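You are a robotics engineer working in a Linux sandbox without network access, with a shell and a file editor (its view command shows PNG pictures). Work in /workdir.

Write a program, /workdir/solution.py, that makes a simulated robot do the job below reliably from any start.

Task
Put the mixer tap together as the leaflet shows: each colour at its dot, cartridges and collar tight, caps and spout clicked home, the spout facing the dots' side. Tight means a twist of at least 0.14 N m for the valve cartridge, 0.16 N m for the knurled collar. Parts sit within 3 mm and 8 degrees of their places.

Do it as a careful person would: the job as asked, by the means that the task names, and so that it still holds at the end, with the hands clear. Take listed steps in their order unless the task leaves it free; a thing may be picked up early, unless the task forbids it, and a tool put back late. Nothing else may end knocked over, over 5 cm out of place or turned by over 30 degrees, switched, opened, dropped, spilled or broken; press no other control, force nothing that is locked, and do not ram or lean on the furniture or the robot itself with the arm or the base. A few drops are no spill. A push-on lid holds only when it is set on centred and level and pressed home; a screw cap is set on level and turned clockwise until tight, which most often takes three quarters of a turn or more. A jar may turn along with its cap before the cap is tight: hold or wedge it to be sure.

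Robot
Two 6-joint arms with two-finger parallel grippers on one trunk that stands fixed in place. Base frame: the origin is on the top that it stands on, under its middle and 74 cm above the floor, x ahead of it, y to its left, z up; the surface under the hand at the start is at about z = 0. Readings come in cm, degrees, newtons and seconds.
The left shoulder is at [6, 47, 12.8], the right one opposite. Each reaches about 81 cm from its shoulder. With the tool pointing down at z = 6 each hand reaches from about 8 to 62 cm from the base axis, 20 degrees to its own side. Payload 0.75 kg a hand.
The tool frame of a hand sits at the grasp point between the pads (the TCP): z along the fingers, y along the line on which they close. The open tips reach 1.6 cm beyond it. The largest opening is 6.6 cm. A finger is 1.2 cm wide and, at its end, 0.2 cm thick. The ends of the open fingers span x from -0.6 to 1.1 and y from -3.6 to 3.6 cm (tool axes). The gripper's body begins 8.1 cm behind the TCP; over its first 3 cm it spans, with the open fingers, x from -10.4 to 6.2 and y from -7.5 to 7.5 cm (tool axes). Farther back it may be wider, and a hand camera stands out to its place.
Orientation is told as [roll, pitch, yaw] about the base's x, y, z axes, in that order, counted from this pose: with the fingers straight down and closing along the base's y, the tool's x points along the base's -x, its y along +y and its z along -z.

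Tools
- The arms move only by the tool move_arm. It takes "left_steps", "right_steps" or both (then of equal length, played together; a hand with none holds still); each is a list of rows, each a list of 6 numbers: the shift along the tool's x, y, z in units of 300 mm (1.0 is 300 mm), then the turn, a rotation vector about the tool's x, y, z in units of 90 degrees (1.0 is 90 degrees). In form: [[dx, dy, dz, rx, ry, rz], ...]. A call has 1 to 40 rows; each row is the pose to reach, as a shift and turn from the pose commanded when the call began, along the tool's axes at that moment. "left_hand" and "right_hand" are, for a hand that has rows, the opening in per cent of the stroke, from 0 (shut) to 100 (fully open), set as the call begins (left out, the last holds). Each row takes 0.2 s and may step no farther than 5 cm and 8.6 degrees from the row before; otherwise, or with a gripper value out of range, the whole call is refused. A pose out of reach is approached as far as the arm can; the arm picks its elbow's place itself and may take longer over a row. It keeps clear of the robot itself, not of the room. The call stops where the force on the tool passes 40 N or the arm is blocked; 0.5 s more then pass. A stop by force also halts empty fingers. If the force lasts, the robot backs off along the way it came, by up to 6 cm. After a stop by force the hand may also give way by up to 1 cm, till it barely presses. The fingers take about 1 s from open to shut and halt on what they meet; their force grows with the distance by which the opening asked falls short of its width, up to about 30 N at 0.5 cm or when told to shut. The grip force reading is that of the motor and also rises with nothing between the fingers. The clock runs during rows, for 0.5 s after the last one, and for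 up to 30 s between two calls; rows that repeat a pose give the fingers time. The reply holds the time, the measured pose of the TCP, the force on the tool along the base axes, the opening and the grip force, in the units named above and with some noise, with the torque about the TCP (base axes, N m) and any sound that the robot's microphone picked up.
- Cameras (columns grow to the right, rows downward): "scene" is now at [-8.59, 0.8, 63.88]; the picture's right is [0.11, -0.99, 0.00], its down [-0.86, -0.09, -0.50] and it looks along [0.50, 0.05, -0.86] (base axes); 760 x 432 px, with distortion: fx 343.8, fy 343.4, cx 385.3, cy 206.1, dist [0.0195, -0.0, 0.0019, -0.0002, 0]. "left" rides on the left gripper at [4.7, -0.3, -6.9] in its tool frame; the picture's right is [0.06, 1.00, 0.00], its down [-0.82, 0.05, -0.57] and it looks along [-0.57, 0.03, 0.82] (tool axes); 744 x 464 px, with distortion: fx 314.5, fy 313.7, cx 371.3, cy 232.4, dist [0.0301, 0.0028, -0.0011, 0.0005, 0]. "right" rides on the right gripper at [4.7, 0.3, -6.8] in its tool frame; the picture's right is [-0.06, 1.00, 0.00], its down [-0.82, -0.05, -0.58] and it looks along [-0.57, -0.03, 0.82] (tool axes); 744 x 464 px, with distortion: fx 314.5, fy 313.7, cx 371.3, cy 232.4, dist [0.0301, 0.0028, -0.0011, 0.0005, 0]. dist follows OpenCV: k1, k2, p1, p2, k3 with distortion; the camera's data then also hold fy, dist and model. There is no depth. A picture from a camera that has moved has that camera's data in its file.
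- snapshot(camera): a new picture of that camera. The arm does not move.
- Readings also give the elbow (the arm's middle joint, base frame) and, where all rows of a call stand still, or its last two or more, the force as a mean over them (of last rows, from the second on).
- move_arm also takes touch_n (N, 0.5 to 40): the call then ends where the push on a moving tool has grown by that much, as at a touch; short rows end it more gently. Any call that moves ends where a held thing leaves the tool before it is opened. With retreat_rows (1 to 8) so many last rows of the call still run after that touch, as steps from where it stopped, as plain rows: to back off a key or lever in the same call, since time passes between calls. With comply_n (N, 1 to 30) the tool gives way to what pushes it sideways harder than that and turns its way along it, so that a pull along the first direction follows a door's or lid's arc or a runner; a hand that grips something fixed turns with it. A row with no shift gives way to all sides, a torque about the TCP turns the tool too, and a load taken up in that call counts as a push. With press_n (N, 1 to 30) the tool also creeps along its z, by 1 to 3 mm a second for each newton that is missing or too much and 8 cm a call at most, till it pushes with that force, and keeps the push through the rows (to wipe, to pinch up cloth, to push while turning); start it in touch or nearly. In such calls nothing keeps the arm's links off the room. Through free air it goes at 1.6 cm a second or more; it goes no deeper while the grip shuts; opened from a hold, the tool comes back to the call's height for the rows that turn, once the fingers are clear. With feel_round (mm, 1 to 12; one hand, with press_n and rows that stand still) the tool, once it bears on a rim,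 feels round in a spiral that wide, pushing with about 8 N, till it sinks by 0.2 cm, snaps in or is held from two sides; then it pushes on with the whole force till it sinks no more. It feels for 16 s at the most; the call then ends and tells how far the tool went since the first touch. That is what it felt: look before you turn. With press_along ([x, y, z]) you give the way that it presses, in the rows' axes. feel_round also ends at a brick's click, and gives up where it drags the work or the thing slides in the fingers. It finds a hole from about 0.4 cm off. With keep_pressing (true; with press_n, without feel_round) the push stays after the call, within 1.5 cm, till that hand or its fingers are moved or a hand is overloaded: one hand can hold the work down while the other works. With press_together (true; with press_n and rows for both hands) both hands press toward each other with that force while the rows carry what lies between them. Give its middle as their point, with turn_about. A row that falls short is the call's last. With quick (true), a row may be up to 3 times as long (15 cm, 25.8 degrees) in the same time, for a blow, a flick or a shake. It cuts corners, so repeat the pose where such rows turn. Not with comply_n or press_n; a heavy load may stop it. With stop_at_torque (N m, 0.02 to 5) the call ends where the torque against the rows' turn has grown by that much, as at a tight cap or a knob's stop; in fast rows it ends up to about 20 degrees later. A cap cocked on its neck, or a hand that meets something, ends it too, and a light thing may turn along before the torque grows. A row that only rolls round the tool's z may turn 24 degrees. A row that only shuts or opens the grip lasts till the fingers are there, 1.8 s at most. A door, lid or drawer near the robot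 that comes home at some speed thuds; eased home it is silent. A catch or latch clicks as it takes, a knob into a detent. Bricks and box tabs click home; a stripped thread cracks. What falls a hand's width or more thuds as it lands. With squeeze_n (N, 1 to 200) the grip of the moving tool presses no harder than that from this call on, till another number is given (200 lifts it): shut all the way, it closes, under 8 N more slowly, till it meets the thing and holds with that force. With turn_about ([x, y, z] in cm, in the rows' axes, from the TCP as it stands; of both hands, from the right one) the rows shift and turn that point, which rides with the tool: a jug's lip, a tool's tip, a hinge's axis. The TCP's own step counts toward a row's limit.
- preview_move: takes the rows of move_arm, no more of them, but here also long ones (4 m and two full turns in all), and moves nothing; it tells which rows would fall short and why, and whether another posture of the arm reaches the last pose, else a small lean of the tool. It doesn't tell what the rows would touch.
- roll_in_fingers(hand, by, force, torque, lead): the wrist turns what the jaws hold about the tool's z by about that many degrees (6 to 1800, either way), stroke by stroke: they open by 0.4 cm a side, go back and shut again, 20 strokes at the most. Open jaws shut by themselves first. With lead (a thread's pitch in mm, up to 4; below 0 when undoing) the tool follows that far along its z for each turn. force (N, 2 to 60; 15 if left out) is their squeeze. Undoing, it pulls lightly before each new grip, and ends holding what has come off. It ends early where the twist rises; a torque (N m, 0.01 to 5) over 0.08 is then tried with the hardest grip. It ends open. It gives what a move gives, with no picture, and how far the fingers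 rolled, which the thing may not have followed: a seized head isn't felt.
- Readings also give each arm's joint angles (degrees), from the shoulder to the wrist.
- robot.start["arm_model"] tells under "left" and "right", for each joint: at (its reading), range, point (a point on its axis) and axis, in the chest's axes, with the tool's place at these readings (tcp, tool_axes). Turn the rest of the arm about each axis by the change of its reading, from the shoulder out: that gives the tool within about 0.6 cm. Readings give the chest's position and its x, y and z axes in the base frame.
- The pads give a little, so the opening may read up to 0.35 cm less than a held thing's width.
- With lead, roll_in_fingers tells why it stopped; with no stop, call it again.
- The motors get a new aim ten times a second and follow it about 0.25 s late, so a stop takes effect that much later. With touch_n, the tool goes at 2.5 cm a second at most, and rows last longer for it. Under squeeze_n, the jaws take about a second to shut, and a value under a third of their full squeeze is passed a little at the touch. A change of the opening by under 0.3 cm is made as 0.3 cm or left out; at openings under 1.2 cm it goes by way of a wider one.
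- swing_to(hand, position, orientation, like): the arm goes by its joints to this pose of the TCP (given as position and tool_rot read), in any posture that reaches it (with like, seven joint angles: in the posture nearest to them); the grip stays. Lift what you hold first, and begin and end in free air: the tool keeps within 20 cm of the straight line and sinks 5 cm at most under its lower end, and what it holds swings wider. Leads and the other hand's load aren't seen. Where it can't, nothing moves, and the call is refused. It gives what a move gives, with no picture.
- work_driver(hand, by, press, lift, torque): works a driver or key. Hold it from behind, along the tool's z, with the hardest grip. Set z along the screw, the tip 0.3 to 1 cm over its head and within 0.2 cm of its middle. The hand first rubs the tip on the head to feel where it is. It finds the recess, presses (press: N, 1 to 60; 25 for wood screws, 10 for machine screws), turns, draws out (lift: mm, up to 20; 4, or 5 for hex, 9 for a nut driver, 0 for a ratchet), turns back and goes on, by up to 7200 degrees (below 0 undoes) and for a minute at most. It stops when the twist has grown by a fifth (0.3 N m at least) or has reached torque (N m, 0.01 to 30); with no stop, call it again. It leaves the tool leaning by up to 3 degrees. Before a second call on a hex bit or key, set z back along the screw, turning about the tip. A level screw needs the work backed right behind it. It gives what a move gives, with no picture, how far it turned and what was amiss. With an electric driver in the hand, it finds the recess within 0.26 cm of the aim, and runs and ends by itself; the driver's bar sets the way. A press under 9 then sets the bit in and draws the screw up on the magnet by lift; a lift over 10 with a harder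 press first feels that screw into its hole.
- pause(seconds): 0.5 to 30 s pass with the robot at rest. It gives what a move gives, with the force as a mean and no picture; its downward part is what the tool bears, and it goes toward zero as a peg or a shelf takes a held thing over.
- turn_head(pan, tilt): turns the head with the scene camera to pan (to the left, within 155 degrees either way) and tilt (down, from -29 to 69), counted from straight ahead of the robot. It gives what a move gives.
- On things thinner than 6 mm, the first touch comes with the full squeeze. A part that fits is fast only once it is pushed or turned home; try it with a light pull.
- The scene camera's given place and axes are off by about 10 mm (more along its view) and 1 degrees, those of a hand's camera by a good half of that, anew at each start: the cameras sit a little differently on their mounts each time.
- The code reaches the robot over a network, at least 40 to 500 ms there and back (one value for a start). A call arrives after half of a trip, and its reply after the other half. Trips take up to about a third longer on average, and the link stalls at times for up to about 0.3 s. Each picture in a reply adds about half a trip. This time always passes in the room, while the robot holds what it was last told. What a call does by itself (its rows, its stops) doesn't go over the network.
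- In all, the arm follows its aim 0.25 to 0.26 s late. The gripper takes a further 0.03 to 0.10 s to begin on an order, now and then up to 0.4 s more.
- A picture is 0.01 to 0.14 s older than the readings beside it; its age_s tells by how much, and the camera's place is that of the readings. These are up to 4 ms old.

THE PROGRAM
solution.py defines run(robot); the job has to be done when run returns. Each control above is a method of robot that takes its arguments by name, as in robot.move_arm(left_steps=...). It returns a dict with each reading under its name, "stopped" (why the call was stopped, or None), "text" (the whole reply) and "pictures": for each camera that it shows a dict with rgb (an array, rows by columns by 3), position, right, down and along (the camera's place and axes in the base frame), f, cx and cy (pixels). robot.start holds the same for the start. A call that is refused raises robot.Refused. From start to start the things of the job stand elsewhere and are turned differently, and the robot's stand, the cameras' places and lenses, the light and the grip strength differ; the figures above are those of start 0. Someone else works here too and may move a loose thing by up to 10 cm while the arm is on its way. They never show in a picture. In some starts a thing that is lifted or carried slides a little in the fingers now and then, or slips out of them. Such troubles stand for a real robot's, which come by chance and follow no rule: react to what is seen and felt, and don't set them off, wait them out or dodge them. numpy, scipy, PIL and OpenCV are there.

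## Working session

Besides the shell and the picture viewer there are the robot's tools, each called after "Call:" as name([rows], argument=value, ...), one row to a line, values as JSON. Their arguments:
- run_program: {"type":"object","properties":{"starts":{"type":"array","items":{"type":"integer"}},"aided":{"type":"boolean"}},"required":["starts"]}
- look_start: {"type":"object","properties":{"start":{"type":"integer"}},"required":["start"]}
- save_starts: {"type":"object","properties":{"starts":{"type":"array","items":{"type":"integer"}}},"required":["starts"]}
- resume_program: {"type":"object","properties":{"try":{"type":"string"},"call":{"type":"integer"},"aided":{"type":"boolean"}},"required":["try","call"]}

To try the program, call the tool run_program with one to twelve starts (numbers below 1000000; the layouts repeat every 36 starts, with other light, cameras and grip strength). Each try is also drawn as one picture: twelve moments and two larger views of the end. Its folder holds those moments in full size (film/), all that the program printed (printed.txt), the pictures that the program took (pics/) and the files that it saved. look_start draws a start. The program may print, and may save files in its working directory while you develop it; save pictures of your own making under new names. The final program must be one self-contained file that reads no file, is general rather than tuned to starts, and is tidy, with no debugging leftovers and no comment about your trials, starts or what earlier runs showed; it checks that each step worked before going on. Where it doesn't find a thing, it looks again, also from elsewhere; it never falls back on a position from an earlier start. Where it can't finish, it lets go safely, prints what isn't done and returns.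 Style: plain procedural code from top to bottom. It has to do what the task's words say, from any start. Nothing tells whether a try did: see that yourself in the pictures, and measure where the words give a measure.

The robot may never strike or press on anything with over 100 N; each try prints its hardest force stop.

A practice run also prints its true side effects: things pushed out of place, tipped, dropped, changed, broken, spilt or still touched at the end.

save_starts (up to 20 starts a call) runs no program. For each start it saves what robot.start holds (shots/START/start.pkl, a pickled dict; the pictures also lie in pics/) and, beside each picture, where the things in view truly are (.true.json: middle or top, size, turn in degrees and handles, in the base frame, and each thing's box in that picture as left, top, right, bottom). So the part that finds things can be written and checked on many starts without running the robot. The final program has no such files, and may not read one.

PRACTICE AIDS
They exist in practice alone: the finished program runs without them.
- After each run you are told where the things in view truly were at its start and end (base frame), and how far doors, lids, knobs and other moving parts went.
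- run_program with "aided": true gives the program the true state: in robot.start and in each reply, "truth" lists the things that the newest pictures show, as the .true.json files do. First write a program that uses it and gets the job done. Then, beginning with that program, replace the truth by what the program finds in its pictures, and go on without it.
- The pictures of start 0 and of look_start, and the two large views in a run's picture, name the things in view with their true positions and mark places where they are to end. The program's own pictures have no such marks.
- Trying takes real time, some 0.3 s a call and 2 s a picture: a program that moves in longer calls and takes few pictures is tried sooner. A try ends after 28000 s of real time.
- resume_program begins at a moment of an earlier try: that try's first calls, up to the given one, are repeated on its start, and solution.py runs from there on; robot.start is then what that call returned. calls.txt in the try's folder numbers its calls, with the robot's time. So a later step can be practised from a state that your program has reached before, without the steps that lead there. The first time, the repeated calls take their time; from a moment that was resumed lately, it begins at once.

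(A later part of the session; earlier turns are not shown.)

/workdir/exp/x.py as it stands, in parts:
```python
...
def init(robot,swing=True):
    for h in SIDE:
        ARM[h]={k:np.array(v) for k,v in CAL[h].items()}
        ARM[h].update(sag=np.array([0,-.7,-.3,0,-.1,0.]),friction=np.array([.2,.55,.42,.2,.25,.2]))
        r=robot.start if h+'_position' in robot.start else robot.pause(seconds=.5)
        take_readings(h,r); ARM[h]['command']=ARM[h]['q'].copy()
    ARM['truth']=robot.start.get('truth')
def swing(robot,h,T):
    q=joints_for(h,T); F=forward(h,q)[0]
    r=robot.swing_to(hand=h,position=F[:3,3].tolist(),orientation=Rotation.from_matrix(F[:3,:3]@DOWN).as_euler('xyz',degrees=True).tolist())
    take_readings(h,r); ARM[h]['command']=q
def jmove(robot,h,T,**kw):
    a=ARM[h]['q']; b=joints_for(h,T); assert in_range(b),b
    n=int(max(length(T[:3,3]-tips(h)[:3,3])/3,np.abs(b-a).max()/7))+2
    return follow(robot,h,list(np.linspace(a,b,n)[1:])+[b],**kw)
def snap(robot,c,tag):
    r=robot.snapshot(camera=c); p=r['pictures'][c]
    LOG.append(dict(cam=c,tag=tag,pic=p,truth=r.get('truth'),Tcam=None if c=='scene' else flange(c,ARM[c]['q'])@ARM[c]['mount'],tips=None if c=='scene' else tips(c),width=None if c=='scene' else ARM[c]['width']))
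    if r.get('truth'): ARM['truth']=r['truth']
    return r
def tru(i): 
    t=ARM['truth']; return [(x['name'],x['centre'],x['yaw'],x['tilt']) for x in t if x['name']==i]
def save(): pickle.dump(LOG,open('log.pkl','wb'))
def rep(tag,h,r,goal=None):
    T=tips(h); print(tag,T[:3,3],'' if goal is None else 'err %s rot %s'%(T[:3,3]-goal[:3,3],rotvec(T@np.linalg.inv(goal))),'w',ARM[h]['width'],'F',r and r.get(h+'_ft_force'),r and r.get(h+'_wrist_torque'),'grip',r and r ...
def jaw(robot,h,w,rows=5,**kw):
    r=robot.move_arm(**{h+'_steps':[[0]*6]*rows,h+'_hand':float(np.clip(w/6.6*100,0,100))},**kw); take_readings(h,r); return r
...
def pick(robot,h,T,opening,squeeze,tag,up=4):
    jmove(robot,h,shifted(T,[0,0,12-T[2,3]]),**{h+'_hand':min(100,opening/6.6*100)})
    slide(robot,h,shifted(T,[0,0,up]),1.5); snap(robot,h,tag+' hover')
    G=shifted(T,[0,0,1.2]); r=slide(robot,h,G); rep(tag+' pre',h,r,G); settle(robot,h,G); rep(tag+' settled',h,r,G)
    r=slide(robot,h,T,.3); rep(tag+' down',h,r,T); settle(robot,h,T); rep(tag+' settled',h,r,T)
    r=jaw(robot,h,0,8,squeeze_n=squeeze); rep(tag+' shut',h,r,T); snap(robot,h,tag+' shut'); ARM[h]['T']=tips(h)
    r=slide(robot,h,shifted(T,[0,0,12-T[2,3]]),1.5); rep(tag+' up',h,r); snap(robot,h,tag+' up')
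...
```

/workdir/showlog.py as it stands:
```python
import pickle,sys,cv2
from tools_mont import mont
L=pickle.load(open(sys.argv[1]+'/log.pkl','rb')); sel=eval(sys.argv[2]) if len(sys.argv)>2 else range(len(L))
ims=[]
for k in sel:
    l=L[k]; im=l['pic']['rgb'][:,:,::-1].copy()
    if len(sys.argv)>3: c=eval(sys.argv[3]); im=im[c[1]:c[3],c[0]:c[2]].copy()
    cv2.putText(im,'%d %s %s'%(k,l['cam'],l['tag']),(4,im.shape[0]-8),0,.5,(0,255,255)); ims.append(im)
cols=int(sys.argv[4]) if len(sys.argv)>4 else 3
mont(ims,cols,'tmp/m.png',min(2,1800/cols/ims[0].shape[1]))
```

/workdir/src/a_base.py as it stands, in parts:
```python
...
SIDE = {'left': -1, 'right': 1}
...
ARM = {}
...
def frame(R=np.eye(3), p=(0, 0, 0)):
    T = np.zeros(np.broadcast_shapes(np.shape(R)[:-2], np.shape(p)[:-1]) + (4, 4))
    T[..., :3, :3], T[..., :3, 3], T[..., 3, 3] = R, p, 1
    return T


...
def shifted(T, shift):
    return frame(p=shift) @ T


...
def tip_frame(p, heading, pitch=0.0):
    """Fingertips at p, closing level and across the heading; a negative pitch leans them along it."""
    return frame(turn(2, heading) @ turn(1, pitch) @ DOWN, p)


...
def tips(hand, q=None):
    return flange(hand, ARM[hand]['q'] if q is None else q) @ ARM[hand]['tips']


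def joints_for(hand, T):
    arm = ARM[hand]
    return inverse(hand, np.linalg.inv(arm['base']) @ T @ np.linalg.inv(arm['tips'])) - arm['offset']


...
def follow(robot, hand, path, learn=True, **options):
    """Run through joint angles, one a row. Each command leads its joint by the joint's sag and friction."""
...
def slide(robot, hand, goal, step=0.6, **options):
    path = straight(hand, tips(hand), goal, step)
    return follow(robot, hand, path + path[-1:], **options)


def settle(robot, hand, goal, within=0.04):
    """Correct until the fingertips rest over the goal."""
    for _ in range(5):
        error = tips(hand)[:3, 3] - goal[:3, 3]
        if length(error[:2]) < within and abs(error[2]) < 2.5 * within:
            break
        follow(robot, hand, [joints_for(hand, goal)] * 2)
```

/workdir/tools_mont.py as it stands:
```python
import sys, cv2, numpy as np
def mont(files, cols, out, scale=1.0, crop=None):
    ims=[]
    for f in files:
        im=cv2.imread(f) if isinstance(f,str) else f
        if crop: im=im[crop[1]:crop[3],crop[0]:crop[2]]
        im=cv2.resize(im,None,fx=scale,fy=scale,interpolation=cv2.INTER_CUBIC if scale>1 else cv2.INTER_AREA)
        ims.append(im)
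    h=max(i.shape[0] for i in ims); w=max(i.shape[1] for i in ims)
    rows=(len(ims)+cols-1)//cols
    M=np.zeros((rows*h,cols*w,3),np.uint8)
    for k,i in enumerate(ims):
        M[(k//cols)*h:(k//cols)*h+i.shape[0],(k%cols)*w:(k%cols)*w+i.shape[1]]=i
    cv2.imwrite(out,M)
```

Call:
resume_program(try="014_start0", call=243, aided=true)

```text
start 0: the program ran to its end; ended at 451 s after 74 calls; force stops 0; side effects: none; picture: runs/015_start0/film.png
truly, at the start (base frame, cm): seat seal middle [18.2, 21.3, 0.4], turned 157.0 degrees; base ring middle [32.9, 22.3, 0.4], turned 90.0 degrees; valve shroud middle [44.1, -3.7, 1.7], turned -103.0 degrees; cross handle middle [23.8, 29.4, 0.8], turned 92.0 degrees; seat seal middle [26.8, -14.3, 0.4], turned -156.0 degrees; base ring middle [16.7, -35.6, 0.4], turned -61.0 degrees; valve shroud middle [13.2, -2.5, 1.7], turned 75.0 degrees; cross handle middle [11.0, -12.7, 0.8], turned 168.0 degrees; flow strainer middle [13.9, 18.3, 0.4], turned -99.0 degrees; spout bush middle [48.9, -38.7, 0.7], turned -160.0 degrees; spout seal middle [29.9, 47.1, 0.4], turned -31.0 degrees; valve cartridge middle [44.5, 16.8, 1.4], turned 87.0 degrees; index cap middle [34.5, -28.8, 0.6], turned -41.0 degrees; valve cartridge middle [52.7, 33.7, 1.4], turned -101.0 degrees; index cap middle [24.6, 4.2, 0.6], turned -70.0 degrees; knurled collar middle [31.9, 33.9, 0.9], turned -108.0 degrees
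truly, at the end (base frame, cm): base ring middle [32.9, 22.3, 0.4], turned 90.0 degrees; valve shroud middle [44.1, -3.7, 1.7], turned -103.0 degrees; cross handle middle [23.8, 29.4, 0.8], turned 92.0 degrees; seat seal middle [26.8, -14.3, 0.4], turned -156.0 degrees; base ring middle [16.7, -35.6, 0.4], turned -61.0 degrees; valve shroud middle [13.2, -2.5, 1.7], turned 75.0 degrees; cross handle middle [11.0, -12.7, 0.8], turned 168.0 degrees; flow strainer middle [13.9, 18.3, 0.4], turned -99.0 degrees; spout bush middle [48.9, -38.7, 0.7], turned -160.0 degrees; spout seal middle [29.9, 47.1, 0.4], turned -31.0 degrees; valve cartridge middle [34.5, 10.5, 8.1], turned -128.0 degrees; index cap middle [34.5, -28.8, 0.6], turned -41.0 degrees; valve cartridge middle [52.7, 33.7, 1.4], turned -101.0 degrees; index cap middle [24.6, 4.2, 0.6], turned -70.0 degrees; knurled collar middle [31.9, 33.9, 0.9], turned -108.0 degrees; tap spout middle [45.0, -23.4, 7.7], turned 0.0 degrees
shut [34.63 10.39  6.91] err [ 0.08  0.09 -0.09] rot [-0.16 -0.15  0.13] w 2.6 F [3.2, -4.1, -0.2] [0.15, -0.04, -0.04] grip 10.5 
92 -0.07 0.03 10.4 ([34.5, 10.5, 8.2], -73.0, 0) []
84 0.32 0.02 10.9 ([34.5, 10.5, 8.2], -81.0, 0) []
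76 0.13 0.07 10.4 ([34.5, 10.5, 8.2], -89.0, 0) []
68 0.23 0.06 10.0 ([34.5, 10.5, 8.1], -97.0, 0) []
60 0.54 0.11 10.9 ([34.5, 10.5, 8.1], -105.0, 0) []
52 1.15 0.2 10.5 ([34.5, 10.5, 8.1], -112.0, 0) []
44 1.46 0.13 11.0 ([34.5, 10.5, 8.1], -118.0, 0) []
36 1.27 0.17 11.4 ([34.5, 10.5, 8.1], -118.0, 0) []
28 1.27 0.16 10.3 ([34.5, 10.5, 8.1], -118.0, 0) []
20 1.78 0.24 10.9 ([34.5, 10.5, 8.1], -119.0, 0) []
12 1.58 0.22 11.8 ([34.5, 10.5, 8.1], -119.0, 0) []
4 0.89 0.18 11.0 ([34.5, 10.5, 8.1], -119.0, 0) []
-4 1.47 0.18 10.9 ([34.5, 10.5, 8.1], -120.0, 0) []
-12 0.97 0.16 10.9 ([34.5, 10.5, 8.1], -120.0, 0) []
-20 0.87 0.15 10.8 ([34.5, 10.5, 8.1], -120.0, 0) []
-28 1.36 0.2 11.1 ([34.5, 10.5, 8.1], -121.0, 0) []
shut [34.13 10.71  7.  ] err [-0.11 -0.03 -0.  ] rot [0.06 0.19 0.95] w 2.55 F [-4.0, 4.3, 0.3] [-0.28, -0.07, 0.22] grip 28.6 
-36 1.94 0.36 28.8 ([34.5, 10.5, 8.1], -128.0, 0) []
-44 1.83 0.28 28.7 ([34.5, 10.5, 8.1], -128.0, 0) []
-52 2.32 0.35 29.0 ([34.5, 10.5, 8.1], -128.0, 0) []
-60 2.02 0.34 28.9 ([34.5, 10.5, 8.1], -128.0, 0) []
-68 1.12 0.24 28.5 ([34.5, 10.5, 8.1], -128.0, 0) []
-76 2.61 0.44 28.8 ([34.5, 10.5, 8.1], -128.0, 0) []
-84 2.41 0.4 29.1 ([34.5, 10.5, 8.1], -128.0, 0) []
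-92 1.51 0.25 29.2 ([34.5, 10.5, 8.1], -128.0, 0) []
-100 2.71 0.46 29.0 ([34.5, 10.5, 8.1], -128.0, 0) []
-108 1.81 0.3 28.7 ([34.5, 10.5, 8.1], -128.0, 0) []
-116 1.72 0.35 29.1 ([34.5, 10.5, 8.1], -128.0, 0) []
-124 2.73 0.42 28.6 ([34.5, 10.5, 8.1], -128.0, 0) []
('valve cartridge', [34.5, 10.5, 8.1], -128.0, 0)
```

```bash
cd /workdir && tail -1 runs/015_start0/calls.txt
cat >> exp/x.py <<'E'
def odd(r): return [l for l in r['text'].split('\n') if not l.startswith(('left','right','time','chest','head','stops'))]
def put(robot,h,tag,src,gz,head,op,sq,dst,head2,top,z0,z1,name,pitch=0,fmax=7,rel=True):
    pick(robot,h,tip_frame([src[0],src[1],gz],head,pitch),op,sq,tag); gz=ARM[h]['T'][2,3]
    at=lambda z:tip_frame([dst[0],dst[1],z+gz],head2,pitch)
    slide(robot,h,shifted(tips(h),[0,0,3]),1.5); jmove(robot,h,at(top+2.5)); snap(robot,h,tag+' over')
    r=slide(robot,h,at(top+.4)); settle(robot,h,at(top+.4)); snap(robot,h,tag+' pre'); print(tru(name))
    if z0<top+.3: r=slide(robot,h,at(z0),.3,learn=False); rep(tag+' z0',h,r,at(z0))
    for z in np.arange(z0-.2,z1-.01,-.2):
        r=follow(robot,h,[joints_for(h,at(z))]*2,learn=False); rep(tag+' z%.1f'%z,h,r,at(z)); print(odd(r)) if odd(r) else 0
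        if r[h+'_ft_force'][2]>fmax: break
    snap(robot,h,tag+' in'); print(tru(name))
    if rel:
        r=jaw(robot,h,op); rep('open',h,r); print(odd(r)); slide(robot,h,shifted(tips(h),[0,0,15-tips(h)[2,3]]),1.5); snap(robot,h,tag+' done'); print(tru(name))
E
cat > exp/m5.py <<'E'
def run(robot):
    init(robot); h='left'; ARM[h]['tips']=ARM[h]['tips']@frame(p=[0,.0,0])
    jmove(robot,h,tip_frame([34,14,15],-40)); D=[34.5,10.54]
    put(robot,h,'ring',[32.9,22.3],.25,-70,5.8,10,D,-90,11,4.9,4.3,'base ring')
    put(robot,h,'shroud',[13.2,-2.5],2.0,-80,5.4,12,D,-90,11,5.7,5.1,'valve shroud')
    put(robot,h,'handle',[23.8,29.4],.9,92-135,3.4,15,D,-45,11,9.3,8.3,'cross handle',fmax=14)
    put(robot,h,'cap',[24.6,4.2],.35,-60,3.0,25,D,-45,11,11.0,9.2,'index cap',fmax=28)
    save()
E
cat src/a_base.py exp/cal0.py exp/x.py exp/m5.py > solution.py
```

```text
317 450.9 s snapshot
```

Call:
resume_program(try="015_start0", call=317, aided=true)

```text
start 0: the program ran to its end; ended at 674 s after 146 calls; force stops 1, the hardest at 40 N; side effects: none; picture: runs/016_start0/film.png
truly, at the start (base frame, cm): seat seal middle [18.2, 21.3, 0.4], turned 157.0 degrees; base ring middle [32.9, 22.3, 0.4], turned 90.0 degrees; valve shroud middle [44.1, -3.7, 1.7], turned -103.0 degrees; cross handle middle [23.8, 29.4, 0.8], turned 92.0 degrees; seat seal middle [26.8, -14.3, 0.4], turned -156.0 degrees; base ring middle [16.7, -35.6, 0.4], turned -61.0 degrees; valve shroud middle [13.2, -2.5, 1.7], turned 75.0 degrees; cross handle middle [11.0, -12.7, 0.8], turned 168.0 degrees; flow strainer middle [13.9, 18.3, 0.4], turned -99.0 degrees; spout bush middle [48.9, -38.7, 0.7], turned -160.0 degrees; spout seal middle [29.9, 47.1, 0.4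], turned -31.0 degrees; valve cartridge middle [44.5, 16.8, 1.4], turned 87.0 degrees; index cap middle [34.5, -28.8, 0.6], turned -41.0 degrees; valve cartridge middle [52.7, 33.7, 1.4], turned -101.0 degrees; index cap middle [24.6, 4.2, 0.6], turned -70.0 degrees; knurled collar middle [31.9, 33.9, 0.9], turned -108.0 degrees
truly, at the end (base frame, cm): base ring middle [34.5, 10.5, 4.8], turned 75.0 degrees; valve shroud middle [44.1, -3.7, 1.7], turned -103.0 degrees; cross handle middle [34.5, 10.5, 8.9], turned 90.0 degrees; seat seal middle [26.8, -14.3, 0.4], turned -156.0 degrees; base ring middle [16.7, -35.6, 0.4], turned -61.0 degrees; valve shroud middle [13.2, -2.5, 1.7], turned 75.0 degrees; cross handle middle [11.0, -12.7, 0.8], turned 168.0 degrees; flow strainer middle [13.9, 18.3, 0.4], turned -99.0 degrees; spout bush middle [48.9, -38.7, 0.7], turned -160.0 degrees; spout seal middle [29.9, 47.1, 0.4], turned -31.0 degrees; valve cartridge middle [34.5, 10.5, 8.1], turned -128.0 degrees; index cap middle [34.5, -28.8, 0.6], turned -41.0 degrees; valve cartridge middle [52.7, 33.7, 1.4], turned -101.0 degrees; index cap middle [34.5, 10.5, 11.0], turned -57.0 degrees; knurled collar middle [31.9, 33.9, 0.9], turned -108.0 degrees; tap spout middle [45.0, -23.4, 7.7], turned 0.0 degrees
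('cross handle', [11.0, -12.7, 0.8], 168.0, 0)]
cap pre [24.74  4.28  1.56] err [0.14 0.08 0.01] rot [ 0.11 -0.13  0.15] w 3.0 F [0.5, -1.0, 2.7] [0.18, 0.05, 0.01] grip 0.0 
cap settled [24.63  4.23  1.55] err [0.03 0.03 0.  ] rot [0.08 0.09 0.04] w 3.0 F [0.5, -1.0, 2.7] [0.18, 0.05, 0.01] grip 0.0 
cap down [24.83  4.2   0.38] err [ 0.23 -0.    0.03] rot [-0.17 -0.47 -0.06] w 3.0 F [0.5, 0.0, 2.0] [0.02, -0.02, 0.01] grip 0.1 
cap settled [24.72  4.02  0.46] err [ 0.12 -0.18  0.11] rot [-0.11 -0.18  0.02] w 3.0 F [0.5, 0.0, 2.0] [0.02, -0.02, 0.01] grip 0.1 
cap shut [24.72  3.97  0.54] err [ 0.12 -0.23  0.19] rot [-0.19 -0.23  0.02] w 1.68 F [0.4, 0.4, 0.8] [-0.14, -0.1, -0.07] grip 24.1 
cap up [24.32  4.43 11.68]  w 1.68 F [1.1, -0.1, -3.0] [-0.14, -0.11, -0.04] grip 23.2 
[('index cap', [34.5, -28.8, 0.6], -41.0, 0), ('index cap', [34.4, 10.6, 11.9], -56.0, 0)]
cap z0 [34.57 10.38 11.77] err [ 0.07 -0.16  0.23] rot [-0.21 -0.27 -0.02] w 1.68 F [4.5, -6.1, 1.1] [0.18, 0.06, 0.04] grip 23.3 
cap z10.8 [34.57 10.46 11.35] err [ 0.07 -0.08  0.01] rot [-0.43 -0.08  0.02] w 1.68 F [-0.4, 1.0, 1.9] [0.02, 0.05, 0.0] grip 23.4 
cap z10.6 [34.58 10.46 11.31] err [ 0.08 -0.08  0.17] rot [-0.35 -0.15  0.02] w 1.68 F [-0.8, 2.1, -0.1] [-0.24, -0.11, 0.01] grip 23.2 
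cap z10.4 [34.58 10.45 11.09] err [ 0.08 -0.09  0.16] rot [-0.27 -0.21  0.13] w 1.68 F [1.7, -1.2, 2.7] [0.15, 0.15, 0.03] grip 23.4 
cap z10.2 [34.57 10.43 10.87] err [ 0.07 -0.11  0.13] rot [-0.27 -0.36  0.06] w 1.68 F [0.8, -0.8, 3.5] [0.14, 0.16, 0.03] grip 23.2 
cap z10.0 [34.57 10.43 10.86] err [ 0.07 -0.11  0.32] rot [-0.35 -0.29 -0.04] w 1.68 F [-0.8, 1.2, 5.7] [0.11, 0.11, 0.02] grip 22.9 
cap z9.8 [34.59 10.41 10.85] err [ 0.09 -0.13  0.51] rot [-0.41 -0.37 -0.04] w 1.68 F [0.4, -0.4, 8.9] [0.21, 0.19, 0.03] grip 22.7 
cap z9.6 [34.6  10.36 10.85] err [ 0.1  -0.18  0.72] rot [-0.55 -0.37  0.07] w 1.68 F [-0.3, 0.0, 12.5] [0.32, 0.19, 0.01] grip 23.1 
cap z9.4 [34.61 10.35 10.84] err [ 0.11 -0.19  0.9 ] rot [-0.69 -0.52 -0.02] w 1.68 F [-0.4, -0.1, 14.5] [0.28, 0.23, 0.02] grip 23.1 
cap z9.2 [34.61 10.34 10.83] err [ 0.11 -0.2   1.09] rot [-0.83 -0.53 -0.01] w 1.68 F [-1.3, 0.2, 16.5] [0.34, 0.23, -0.02] grip 23.5 
[('index cap', [34.5, -28.8, 0.6], -41.0, 0), ('index cap', [34.5, 10.5, 10.9], -56.0, 0)]
open [34.59 10.42  9.92]  w 2.98 F [0.7, -0.2, 2.1] [0.13, 0.11, 0.03] grip 0.1 
['heard: snap']
[('index cap', [34.5, -28.8, 0.6], -41.0, 0), ('index cap', [34.5, 10.5, 11.0], -57.0, 0)]
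```

```bash
cd /workdir && grep -v "^left_\|^right_\|^chest\|^head\|joints allow" runs/016_start0/printed.txt | cut -c1-200 | head -75;  python showlog.py runs/016_start0 'range(28)' '(170,0,620,300)' 7
```

```text
ring pre [32.93 22.11  1.73] err [ 0.03 -0.19  0.28] rot [-0.32 -0.28 -0.26] w 5.78 F [0.4, -0.8, 3.0] [0.09, 0.2, 0.01] grip 0.1 
ring settled [32.87 22.35  1.38] err [-0.03  0.05 -0.07] rot [-0.31  0.26  0.36] w 5.78 F [0.4, -0.8, 3.0] [0.09, 0.2, 0.01] grip 0.1 
ring down [32.93 22.37  0.35] err [0.03 0.07 0.1 ] rot [0.21 0.09 0.01] w 5.78 F [0.1, -0.4, 2.3] [0.12, 0.18, 0.0] grip 0.1 
ring settled [32.87 22.3   0.23] err [-0.03 -0.   -0.02] rot [ 0.03  0.01 -0.08] w 5.78 F [0.1, -0.4, 2.3] [0.12, 0.18, 0.0] grip 0.1 
ring shut [32.96 22.28  0.24] err [ 0.06 -0.02 -0.01] rot [-0.07 -0.03 -0.08] w 4.47 F [-2.7, 2.0, 0.9] [0.08, 0.02, -0.01] grip 9.2 
ring up [33.01 22.24 11.79]  w 4.47 F [0.5, 0.0, -2.8] [-0.14, -0.11, -0.02] grip 8.5 
[('base ring', [34.6, 10.5, 11.7], 70.0, 0), ('base ring', [16.7, -35.6, 0.4], -61.0, 0)]
ring z0 [34.53 10.62  5.6 ] err [0.03 0.08 0.46] rot [-0.1  -0.43 -0.1 ] w 4.42 F [-1.6, -0.5, 6.9] [0.14, 0.22, 0.01] grip 8.6 
ring z4.7 [34.45 10.61  5.32] err [-0.05  0.07  0.38] rot [-0.11 -0.24 -0.08] w 4.4 F [0.4, 0.0, 4.3] [0.19, 0.1, 0.0] grip 8.1 
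ring z4.5 [34.44 10.61  5.3 ] err [-0.06  0.07  0.56] rot [-0.11 -0.14 -0.08] w 4.4 F [-1.7, 2.7, 6.0] [0.17, 0.13, 0.01] grip 8.2 
ring z4.3 [34.49 10.6   5.02] err [-0.01  0.06  0.48] rot [-0.   -0.13  0.13] w 4.25 F [-1.1, 1.5, 7.8] [0.12, 0.16, -0.03] grip 8.7 
[('base ring', [34.5, 10.5, 5.9], 76.0, 16), ('base ring', [16.7, -35.6, 0.4], -61.0, 0)]
open [34.49 10.59  5.02]  w 5.85 F [-2.0, 1.6, -1.0] [-0.1, -0.11, -0.04] grip 0.1 
[]
[('base ring', [34.5, 10.5, 4.8], 75.0, 0), ('base ring', [16.7, -35.6, 0.4], -61.0, 0)]
STOP time_s: 507.3
stops so far: 4, the hardest at 47 N
stopped in row 7 (left hand): the force on the tool passed its limit at 40 N (the readings are from after the stop) (hand on the other arm); the commanded pose is now the measured one
STOP time_s: 510.9
left hand out of reach, approached as far as the arm can: row 12 (row 12: the arm would meet the robot's body; short by 1.1 cm and 0.0 degrees)
stops so far: 5, the hardest at 47 N
stopped in row 13 (left hand): the arm was blocked (hand on the other arm); the commanded pose is now the measured one
STOP time_s: 515.1
left hand out of reach, approached as far as the arm can: row 14 (row 14: the arm would meet the robot's body; short by 0.6 cm and 1.0 degrees)
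stops so far: 5, the hardest at 47 N
shroud pre [22.71  0.85  4.15] err [9.51 3.35 0.95] rot [ 0.68 -0.53 18.51] w 5.5 F [9.2, 8.8, 3.4] [-1.13, 1.09, 0.97] grip 0.1 
STOP time_s: 516.2
left hand out of reach, approached as far as the arm can: row 1 (row 1: the arm would meet the robot's body; short by 3.4 cm and 6.0 degrees)
stops so far: 5, the hardest at 47 N
STOP time_s: 517.2
left hand out of reach, approached as far as the arm can: row 1 (row 1: the arm would meet the robot's body; short by 3.5 cm and 6.0 degrees)
stops so far: 5, the hardest at 47 N
STOP time_s: 518.3
left hand out of reach, approached as far as the arm can: row 1 (row 1: the arm would meet the robot's body; short by 3.4 cm and 6.0 degrees)
stops so far: 5, the hardest at 47 N
STOP time_s: 519.4
left hand out of reach, approached as far as the arm can: row 1 (row 1: the arm would meet the robot's body; short by 3.4 cm and 6.0 degrees)
stops so far: 5, the hardest at 47 N
STOP time_s: 520.5
left hand out of reach, approached as far as the arm can: row 1 (row 1: the arm would meet the robot's body; short by 3.4 cm and 6.0 degrees)
stops so far: 5, the hardest at 47 N
shroud settled [22.49  0.86  3.98] err [9.29 3.36 0.78] rot [ 0.87 -0.46 18.41] w 5.5 F [9.2, 8.8, 3.4] [-1.13, 1.09, 0.97] grip 0.1 
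STOP time_s: 521.6
left hand out of reach, approached as far as the arm can: row 1 (row 1: the arm would meet the robot's body; short by 0.8 cm and 1.0 degrees)
stops so far: 5, the hardest at 47 N
shroud down [22.47  0.86  3.96] err [9.27 3.36 1.96] rot [ 0.88 -0.46 18.41] w 5.5 F [8.5, 8.8, 2.0] [-1.09, 0.93, 0.9] grip 0.0 
STOP time_s: 522.6
left hand out of reach, approached as far as the arm can: row 1 (row 1: the arm would meet the robot's body; short by 3.5 cm and 6.0 degrees)
stops so far: 5, the hardest at 47 N
STOP time_s: 523.7
left hand out of reach, approached as far as the arm can: row 1 (row 1: the arm would meet the robot's body; short by 3.5 cm and 6.0 degrees)
stops so far: 5, the hardest at 47 N
STOP time_s: 524.9
left hand out of reach, approached as far as the arm can: row 1 (row 1: the arm would meet the robot's body; short by 3.5 cm and 6.0 degrees)
stops so far: 5, the hardest at 47 N
STOP time_s: 526.0
left hand out of reach, approached as far as the arm can: row 1 (row 1: the arm would meet the robot's body; short by 3.5 cm and 6.0 degrees)
stops so far: 5, the hardest at 47 N
STOP time_s: 527.1
left hand out of reach, approached as far as the arm can: row 1 (row 1: the arm would meet the robot's body; short by 3.4 cm and 6.0 degrees)
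stops so far: 5, the hardest at 47 N
shroud settled [22.4   0.85  3.88] err [9.2  3.35 1.88] rot [ 0.97 -0.43 18.31] w 5.5 F [8.5, 8.8, 2.0] [-1.09, 0.93, 0.9] grip 0.0 
shroud shut [22.4   0.84  3.81] err [9.2  3.34 1.81] rot [ 0.91 -0.56 18.32] w 0.0 F [8.7, 7.3, 3.6] [-1.04, 1.1, 0.95] grip 6.2 
STOP time_s: 533.7
left hand out of reach, approached as far as the arm can: row 1 (row 1: the arm would meet the robot's body; short by 1.4 cm and 2.0 degrees)
stops so far: 5, the hardest at 47 N
shroud up [22.38  0.84  3.79]  w 0.0 F [8.9, 7.6, 1.8] [-1.02, 1.13, 0.94] grip 5.5 
STOP time_s: 538.4
stops so far: 6, the hardest at 47 N
stopped in row 8 (left hand): the arm was blocked; the commanded pose is now the measured one
[('valve shroud', [44.1, -3.7, 1.7], -103.0, 0), ('valve shroud', [13.2, -2.5, 1.7], 75.0, 0)]
shroud z0 [34.48 10.56 10.97] err [-0.02  0.02  1.46] rot [-0.74 -0.66  0.15] w 0.0 F [-3.2, 5.6, 24.3] [0.38, 0.35, 0.09] grip 5.8 
shroud z5.5 [34.49 10.56 10.97] err [-0.01  0.02  1.66] rot [-1.03 -0.78  0.17] w 0.0 F [-5.1, 6.1, 27.6] [0.52, 0.23, 0.02] grip 5.3 
[('valve shroud', [44.1, -3.7, 1.7], -103.0, 0), ('valve shroud', [13.2, -2.5, 1.7], 75.0, 0)]
open [34.48 10.31  9.1 ]  w 5.38 F [-0.1, 0.1, 1.3] [-0.12, -0.14, 0.01] grip 0.2 
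```

View /workdir/tmp/m.png

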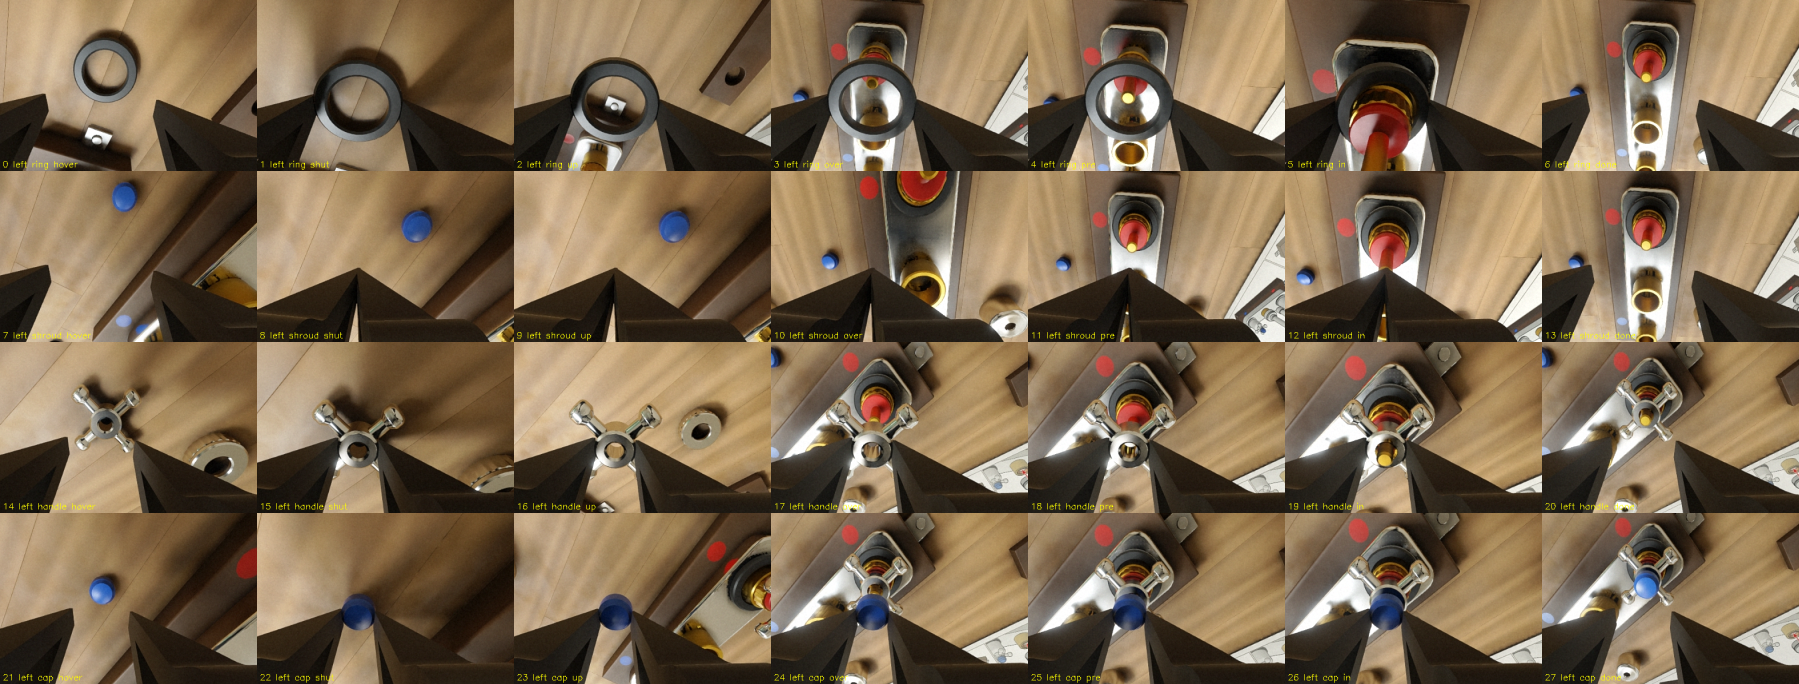

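```bash
cd /workdir && tail -1 runs/016_start0/calls.txt; grep -n "handle z\|^open\|cross handle" runs/016_start0/printed.txt | cut -c1-170 | tail -14; cat > exp/m6.py <<'E'
def run(robot):
    init(robot); h='left'
    at=lambda z:tip_frame([34.5,10.54,z],-45)
    def pull():
        jaw(robot,h,3); slide(robot,h,at(12)); settle(robot,h,at(12)); slide(robot,h,at(10.7),.3); settle(robot,h,at(10.7)); r=jaw(robot,h,0,8,squeeze_n=5); rep('shut',h,r); print(odd(r))
        r=slide(robot,h,at(11.1),.1,learn=False); rep('pull',h,r); print(odd(r)); snap(robot,h,'pull'); print(tru('index cap'))
        r=slide(robot,h,at(10.75),.1,learn=False); r=jaw(robot,h,3); print(odd(r)); slide(robot,h,at(13)); snap(robot,h,'after'); print(tru('index cap'))
    pull()
    r=jaw(robot,h,0,8,squeeze_n=10); print(odd(r)); slide(robot,h,at(12)); settle(robot,h,at(12))
    for z in np.arange(11.6,8.5,-.25):
        r=follow(robot,h,[joints_for(h,at(z))]*2,learn=False); rep('z%.2f'%z,h,r,at(z)); print(odd(r)) if odd(r) else 0
        if r[h+'_ft_force'][2]>33 or r['stopped']: break
    snap(robot,h,'pressed'); print(tru('index cap'))
    r=slide(robot,h,at(13),learn=False); print(odd(r)); snap(robot,h,'pressed'); print(tru('index cap'))
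    pull()
    save()
E
cat src/a_base.py exp/cal0.py exp/x.py exp/m6.py > solution.py
```

```text
463 673.4 s snapshot
13:open [34.49 10.59  5.02]  w 5.85 F [-2.0, 1.6, -1.0] [-0.1, -0.11, -0.04] grip 0.1 
395:open [34.48 10.31  9.1 ]  w 5.38 F [-0.1, 0.1, 1.3] [-0.12, -0.14, 0.01] grip 0.2 
404:[('cross handle', [34.5, 10.5, 12.0], 90.0, 1), ('cross handle', [11.0, -12.7, 0.8], 168.0, 0)]
405:handle z0 [34.44 10.59 10.57] err [-0.06  0.05  0.25] rot [ 0.06  0.14 -0.05] w 2.1 F [-2.3, 0.1, 3.8] [0.17, 0.11, 0.02] grip 14.3 
406:handle z9.1 [34.41 10.58 10.35] err [-0.09  0.04  0.23] rot [ 0.07  0.14 -0.03] w 2.1 F [-2.2, 0.5, 3.2] [0.19, 0.11, 0.0] grip 14.2 
407:handle z8.9 [34.43 10.58 10.2 ] err [-0.07  0.04  0.28] rot [ 0.07  0.14 -0.02] w 2.1 F [-1.3, -0.4, 2.3] [0.2, 0.12, 0.02] grip 14.5 
408:handle z8.7 [34.43 10.59  9.95] err [-0.07  0.05  0.23] rot [ 0.07  0.14 -0.  ] w 2.1 F [-0.5, 1.1, 2.9] [0.21, 0.15, -0.01] grip 14.5 
409:handle z8.5 [34.41 10.58  9.72] err [-0.09  0.04  0.2 ] rot [ 0.07  0.13 -0.08] w 2.1 F [-0.8, -0.1, 3.4] [0.19, 0.14, 0.02] grip 14.0 
410:handle z8.3 [34.43 10.57  9.57] err [-0.07  0.03  0.25] rot [ 0.07  0.13 -0.07] w 2.1 F [-0.4, -0.5, 2.3] [0.2, 0.12, 0.0] grip 13.8 
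411:[('cross handle', [34.5, 10.5, 9.2], 90.0, 0), ('cross handle', [11.0, -12.7, 0.8], 168.0, 0)]
412:open [34.45 10.62  9.38]  w 3.4 F [-1.6, 1.4, 0.0] [0.07, 0.13, 0.0] grip 0.1 
414:[('cross handle', [34.5, 10.5, 8.9], 90.0, 0), ('cross handle', [11.0, -12.7, 0.8], 168.0, 0)]
433:open [34.59 10.42  9.92]  w 2.98 F [0.7, -0.2, 2.1] [0.13, 0.11, 0.03] grip 0.1 
```

Call:
resume_program(try="016_start0", call=463, aided=true)

```text
start 0: the program ran to its end; ended at 756 s after 55 calls; force stops 1, the hardest at 40 N; side effects: none; picture: runs/017_start0/film.png
truly, at the start (base frame, cm): seat seal middle [18.2, 21.3, 0.4], turned 157.0 degrees; base ring middle [32.9, 22.3, 0.4], turned 90.0 degrees; valve shroud middle [44.1, -3.7, 1.7], turned -103.0 degrees; cross handle middle [23.8, 29.4, 0.8], turned 92.0 degrees; seat seal middle [26.8, -14.3, 0.4], turned -156.0 degrees; base ring middle [16.7, -35.6, 0.4], turned -61.0 degrees; valve shroud middle [13.2, -2.5, 1.7], turned 75.0 degrees; cross handle middle [11.0, -12.7, 0.8], turned 168.0 degrees; flow strainer middle [13.9, 18.3, 0.4], turned -99.0 degrees; spout bush middle [48.9, -38.7, 0.7], turned -160.0 degrees; spout seal middle [29.9, 47.1, 0.4], turned -31.0 degrees; valve cartridge middle [44.5, 16.8, 1.4], turned 87.0 degrees; index cap middle [34.5, -28.8, 0.6], turned -41.0 degrees; valve cartridge middle [52.7, 33.7, 1.4], turned -101.0 degrees; index cap middle [24.6, 4.2, 0.6], turned -70.0 degrees; knurled collar middle [31.9, 33.9, 0.9], turned -108.0 degrees
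truly, at the end (base frame, cm): base ring middle [34.5, 10.5, 4.8], turned 75.0 degrees; valve shroud middle [44.1, -3.7, 1.7], turned -103.0 degrees; cross handle middle [34.5, 10.5, 8.9], turned 90.0 degrees; seat seal middle [26.8, -14.3, 0.4], turned -156.0 degrees; base ring middle [16.7, -35.6, 0.4], turned -61.0 degrees; valve shroud middle [13.2, -2.5, 1.7], turned 75.0 degrees; cross handle middle [11.0, -12.7, 0.8], turned 168.0 degrees; flow strainer middle [13.9, 18.3, 0.4], turned -99.0 degrees; spout bush middle [48.9, -38.7, 0.7], turned -160.0 degrees; spout seal middle [29.9, 47.1, 0.4], turned -31.0 degrees; valve cartridge middle [34.5, 10.5, 8.1], turned -128.0 degrees; index cap middle [34.5, -28.8, 0.6], turned -41.0 degrees; valve cartridge middle [52.7, 33.7, 1.4], turned -101.0 degrees; index cap middle [34.5, 10.5, 11.0], turned -58.0 degrees; knurled collar middle [31.9, 33.9, 0.9], turned -108.0 degrees; tap spout middle [45.0, -23.4, 7.7], turned 0.0 degrees
shut [34.48 10.5  10.51]  w 1.73 F [-0.8, 2.1, 1.5] [-0.14, -0.04, 0.01] grip 5.7 
[]
pull [34.41 10.56 10.72]  w 1.73 F [-0.8, -2.4, -8.0] [-0.15, -0.19, 0.0] grip 6.3 
[]
[('index cap', [34.5, -28.8, 0.6], -41.0, 0), ('index cap', [34.5, 10.5, 11.0], -58.0, 0)]
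[]
[('index cap', [34.5, -28.8, 0.6], -41.0, 0), ('index cap', [34.5, 10.5, 11.0], -58.0, 0)]
[]
z11.60 [34.53 10.61 11.69] err [0.03 0.07 0.09] rot [ 0.   -0.2  -0.02] w 0.0 F [6.6, -7.5, 1.5] [0.14, 0.19, -0.01] grip 23.6 
z11.35 [34.57 10.55 11.54] err [0.07 0.01 0.19] rot [-0.27 -0.35  0.11] w 0.0 F [-4.0, 5.2, 3.2] [-0.13, -0.14, 0.0] grip 23.7 
z11.10 [34.58 10.54 11.53] err [0.08 0.   0.43] rot [-0.28 -0.35  0.01] w 0.0 F [-2.0, 2.6, 8.0] [0.15, 0.1, 0.02] grip 23.3 
z10.85 [34.58 10.53 11.53] err [ 0.08 -0.01  0.68] rot [-0.35 -0.29 -0.09] w 0.0 F [-1.1, 1.7, 13.5] [0.28, 0.2, 0.03] grip 23.5 
z10.60 [34.59 10.52 11.53] err [ 0.09 -0.02  0.93] rot [-0.49 -0.44 -0.18] w 0.0 F [-1.2, 2.2, 17.2] [0.35, 0.2, -0.01] grip 23.4 
z10.35 [34.6  10.51 11.53] err [ 0.1  -0.03  1.18] rot [-0.69 -0.66 -0.06] w 0.0 F [-0.5, 2.7, 18.4] [0.31, 0.26, 0.0] grip 23.1 
z10.10 [34.6  10.5  11.53] err [ 0.1  -0.04  1.43] rot [-0.9  -0.74 -0.14] w 0.0 F [-2.9, 4.2, 20.0] [0.38, 0.31, 0.01] grip 23.0 
z9.85 [34.61 10.49 11.53] err [ 0.11 -0.05  1.68] rot [-1.04 -0.89 -0.13] w 0.0 F [-3.1, 5.8, 23.3] [0.37, 0.39, -0.02] grip 23.3 
z9.60 [34.62 10.49 11.53] err [ 0.12 -0.05  1.93] rot [-1.32 -1.04 -0.11] w 0.0 F [-3.3, 5.5, 26.5] [0.39, 0.37, -0.04] grip 23.3 
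z9.35 [34.64 10.47 11.53] err [ 0.14 -0.07  2.18] rot [-1.45 -1.19 -0.1 ] w 0.0 F [-3.7, 6.9, 29.6] [0.42, 0.42, -0.02] grip 23.5 
z9.10 [34.65 10.47 11.53] err [ 0.15 -0.07  2.43] rot [-1.59 -1.33 -0.09] w 0.0 F [-4.7, 7.3, 32.9] [0.46, 0.51, 0.0] grip 24.0 
z8.85 [34.63 10.47 11.52] err [ 0.13 -0.07  2.67] rot [-1.73 -1.34 -0.08] w 0.0 F [-5.6, 8.6, 36.2] [0.49, 0.54, -0.02] grip 23.3 
[('index cap', [34.5, -28.8, 0.6], -41.0, 0), ('index cap', [34.5, 10.5, 11.0], -58.0, 1)]
[]
[('index cap', [34.5, -28.8, 0.6], -41.0, 0), ('index cap', [34.5, 10.5, 11.0], -58.0, 0)]
shut [34.44 10.51 10.76]  w 1.7 F [2.9, -5.0, -0.5] [-0.02, -0.03, 0.0] grip 6.7 
[]
pull [34.44 10.51 10.77]  w 1.7 F [-2.9, 4.7, 0.0] [-0.2, -0.11, 0.01] grip 6.3 
[]
[('index cap', [34.5, -28.8, 0.6], -41.0, 0), ('index cap', [34.5, 10.5, 11.0], -58.0, 0)]
[]
[('index cap', [34.5, -28.8, 0.6], -41.0, 0), ('index cap', [34.5, 10.5, 11.0], -58.0, 0)]
```

```bash
cd /workdir && tail -1 runs/017_start0/calls.txt
cat > exp/m7.py <<'E'
def run(robot):
    init(robot); h='left'
    for a in SIDE: ARM[a]['tips']=ARM[a]['tips']@frame(p=[0,0,-.07])
    jaw(robot,h,6.6); slide(robot,h,shifted(tips(h),[0,0,3])); swing(robot,'right',tip_frame([36,-36,18],20))
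    D=[34.5,3.04]
    put(robot,h,'strainer',[13.9,18.3],.4,-70,3.7,8,D,-90+90,7.4,7.2,7.19,'flow strainer')
    swing(robot,h,tip_frame([32,30,16],-30)); h='right'
    put(robot,h,'bush',[48.9,-38.7],.9,10,3.7,8,D,20,7.4,6.85,6.84,'spout bush',pitch=-15)
    slide(robot,h,shifted(tips(h),[0,0,4])); swing(robot,'right',tip_frame([32,-30,20],20)); h='left'
    put(robot,h,'seal',[29.9,47.1],.4,0,3.7,5,D,0,7.4,7.2,7.19,'spout seal')
    put(robot,h,'collar',[31.9,33.9],.6,0,5.7,15,D,-90,7.4,7.6,5.6,'knurled collar',fmax=8)
    save()
E
cat src/a_base.py exp/cal0.py exp/x.py exp/m7.py > solution.py
```

```text
518 755.6 s snapshot
```

Call:
resume_program(try="017_start0", call=518, aided=true)

```text
start 0: the program ran to its end; ended at 956 s after 126 calls; force stops 0; side effects: none; picture: runs/018_start0/film.png
truly, at the start (base frame, cm): seat seal middle [18.2, 21.3, 0.4], turned 157.0 degrees; base ring middle [32.9, 22.3, 0.4], turned 90.0 degrees; valve shroud middle [44.1, -3.7, 1.7], turned -103.0 degrees; cross handle middle [23.8, 29.4, 0.8], turned 92.0 degrees; seat seal middle [26.8, -14.3, 0.4], turned -156.0 degrees; base ring middle [16.7, -35.6, 0.4], turned -61.0 degrees; valve shroud middle [13.2, -2.5, 1.7], turned 75.0 degrees; cross handle middle [11.0, -12.7, 0.8], turned 168.0 degrees; flow strainer middle [13.9, 18.3, 0.4], turned -99.0 degrees; spout bush middle [48.9, -38.7, 0.7], turned -160.0 degrees; spout seal middle [29.9, 47.1, 0.4], turned -31.0 degrees; valve cartridge middle [44.5, 16.8, 1.4], turned 87.0 degrees; index cap middle [34.5, -28.8, 0.6], turned -41.0 degrees; valve cartridge middle [52.7, 33.7, 1.4], turned -101.0 degrees; index cap middle [24.6, 4.2, 0.6], turned -70.0 degrees; knurled collar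 middle [31.9, 33.9, 0.9], turned -108.0 degrees
truly, at the end (base frame, cm): base ring middle [34.5, 10.5, 4.8], turned 75.0 degrees; valve shroud middle [44.1, -3.7, 1.7], turned -103.0 degrees; cross handle middle [34.5, 10.5, 8.9], turned 90.0 degrees; seat seal middle [26.8, -14.3, 0.4], turned -156.0 degrees; base ring middle [16.7, -35.6, 0.4], turned -61.0 degrees; valve shroud middle [13.2, -2.5, 1.7], turned 75.0 degrees; cross handle middle [11.0, -12.7, 0.8], turned 168.0 degrees; flow strainer middle [34.5, 3.0, 4.8], turned -32.0 degrees; spout bush middle [34.6, 3.0, 5.9], turned -151.0 degrees; spout seal middle [34.4, 3.0, 7.1], turned -33.0 degrees; valve cartridge middle [34.5, 10.5, 8.1], turned -128.0 degrees; index cap middle [34.5, -28.8, 0.6], turned -41.0 degrees; valve cartridge middle [52.7, 33.7, 1.4], turned -101.0 degrees; index cap middle [34.5, 10.5, 11.0], turned -58.0 degrees; knurled collar middle [34.5, 3.0, 7.6], turned 163.0 degrees; tap spout middle [45.0, -23.4, 7.7], turned 0.0 degrees
.86 47.   12.01]  w 1.5 F [0.9, 0.2, -3.2] [0.03, -0.18, -0.02] grip 4.0 
[('spout seal', [34.3, 3.1, 8.1], -31.0, 0)]
seal z0 [34.46  2.98  8.04] err [-0.04 -0.06  0.31] rot [-0.17 -0.   -0.2 ] w 1.5 F [3.3, -5.5, 2.3] [0.2, 0.04, 0.0] grip 3.6 
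[('spout seal', [34.3, 3.0, 7.8], -32.0, 0)]
open [34.47  2.99  8.02]  w 3.7 F [-2.1, 3.2, -0.5] [-0.07, -0.03, 0.0] grip 0.0 
[]
[('spout seal', [34.4, 3.0, 7.1], -33.0, 12)]
collar pre [31.88 33.91  1.71] err [-0.02  0.01 -0.09] rot [-0.14 -0.15  0.25] w 5.7 F [0.2, 0.1, 1.6] [-0.04, -0.06, 0.03] grip 0.0 
collar settled [31.88 33.91  1.71] err [-0.02  0.01 -0.09] rot [-0.14 -0.15  0.25] w 5.7 F [0.2, 0.1, 1.6] [-0.04, -0.06, 0.03] grip 0.0 
collar down [31.85 33.83  0.58] err [-0.05 -0.07 -0.02] rot [ 0.    0.1  -0.49] w 5.7 F [0.7, -0.4, 2.2] [0.1, 0.15, -0.03] grip 0.1 
collar settled [31.93 33.91  0.6 ] err [0.03 0.01 0.  ] rot [0.11 0.02 0.02] w 5.7 F [0.7, -0.4, 2.2] [0.1, 0.15, -0.03] grip 0.1 
collar shut [31.93 33.86  0.61] err [ 0.03 -0.04  0.01] rot [0.   0.12 0.01] w 4.22 F [-2.7, 0.8, -0.2] [-0.09, -0.15, -0.02] grip 13.7 
collar up [31.77 33.83 11.84]  w 4.22 F [0.2, -0.4, -3.6] [-0.06, -0.18, -0.05] grip 13.4 
[('knurled collar', [34.6, 3.0, 8.5], 163.0, 1)]
collar z0 [34.45  3.07  8.27] err [-0.05  0.03  0.06] rot [ 0.17  0.06 -0.02] w 4.2 F [3.4, -5.4, -1.3] [0.05, 0.07, -0.04] grip 12.9 
collar z7.4 [34.38  3.02  8.14] err [-0.12 -0.02  0.13] rot [-0.03  0.25  0.1 ] w 4.2 F [3.4, -4.9, -0.5] [0.1, 0.04, -0.02] grip 13.0 
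collar z7.2 [34.45  3.05  7.97] err [-0.05  0.01  0.16] rot [-0.13  0.15  0.12] w 4.2 F [1.7, -1.7, 2.3] [0.18, 0.1, 0.02] grip 12.9 
collar z7.0 [34.41  3.07  7.76] err [-0.09  0.03  0.15] rot [-0.03  0.15  0.13] w 4.2 F [0.1, -0.1, 1.3] [0.14, 0.1, -0.02] grip 12.7 
collar z6.8 [34.45  3.05  7.62] err [-0.05  0.01  0.21] rot [-0.12  0.05  0.15] w 4.2 F [0.6, -0.6, 1.6] [0.14, 0.12, -0.01] grip 12.9 
collar z6.6 [34.4   3.03  7.37] err [-0.1  -0.01  0.16] rot [-0.13  0.14  0.07] w 4.2 F [1.3, -0.8, 4.7] [0.21, 0.04, 0.05] grip 13.2 
collar z6.4 [34.4   3.03  7.36] err [-0.1  -0.01  0.35] rot [-0.13  0.14  0.07] w 4.2 F [0.5, -1.8, 6.9] [0.2, 0.08, 0.01] grip 12.7 
collar z6.2 [34.4   3.03  7.36] err [-0.1  -0.01  0.55] rot [-0.12  0.04  0.07] w 4.2 F [0.4, -2.2, 11.7] [0.27, 0.19, -0.02] grip 13.0 
[('knurled collar', [34.5, 3.0, 7.6], 163.0, 0)]
open [34.47  3.08  7.11]  w 5.7 F [-0.9, 2.0, 1.6] [0.07, 0.11, 0.03] grip 0.0 
[]
[('knurled collar', [34.5, 3.0, 7.6], 163.0, 0)]
```

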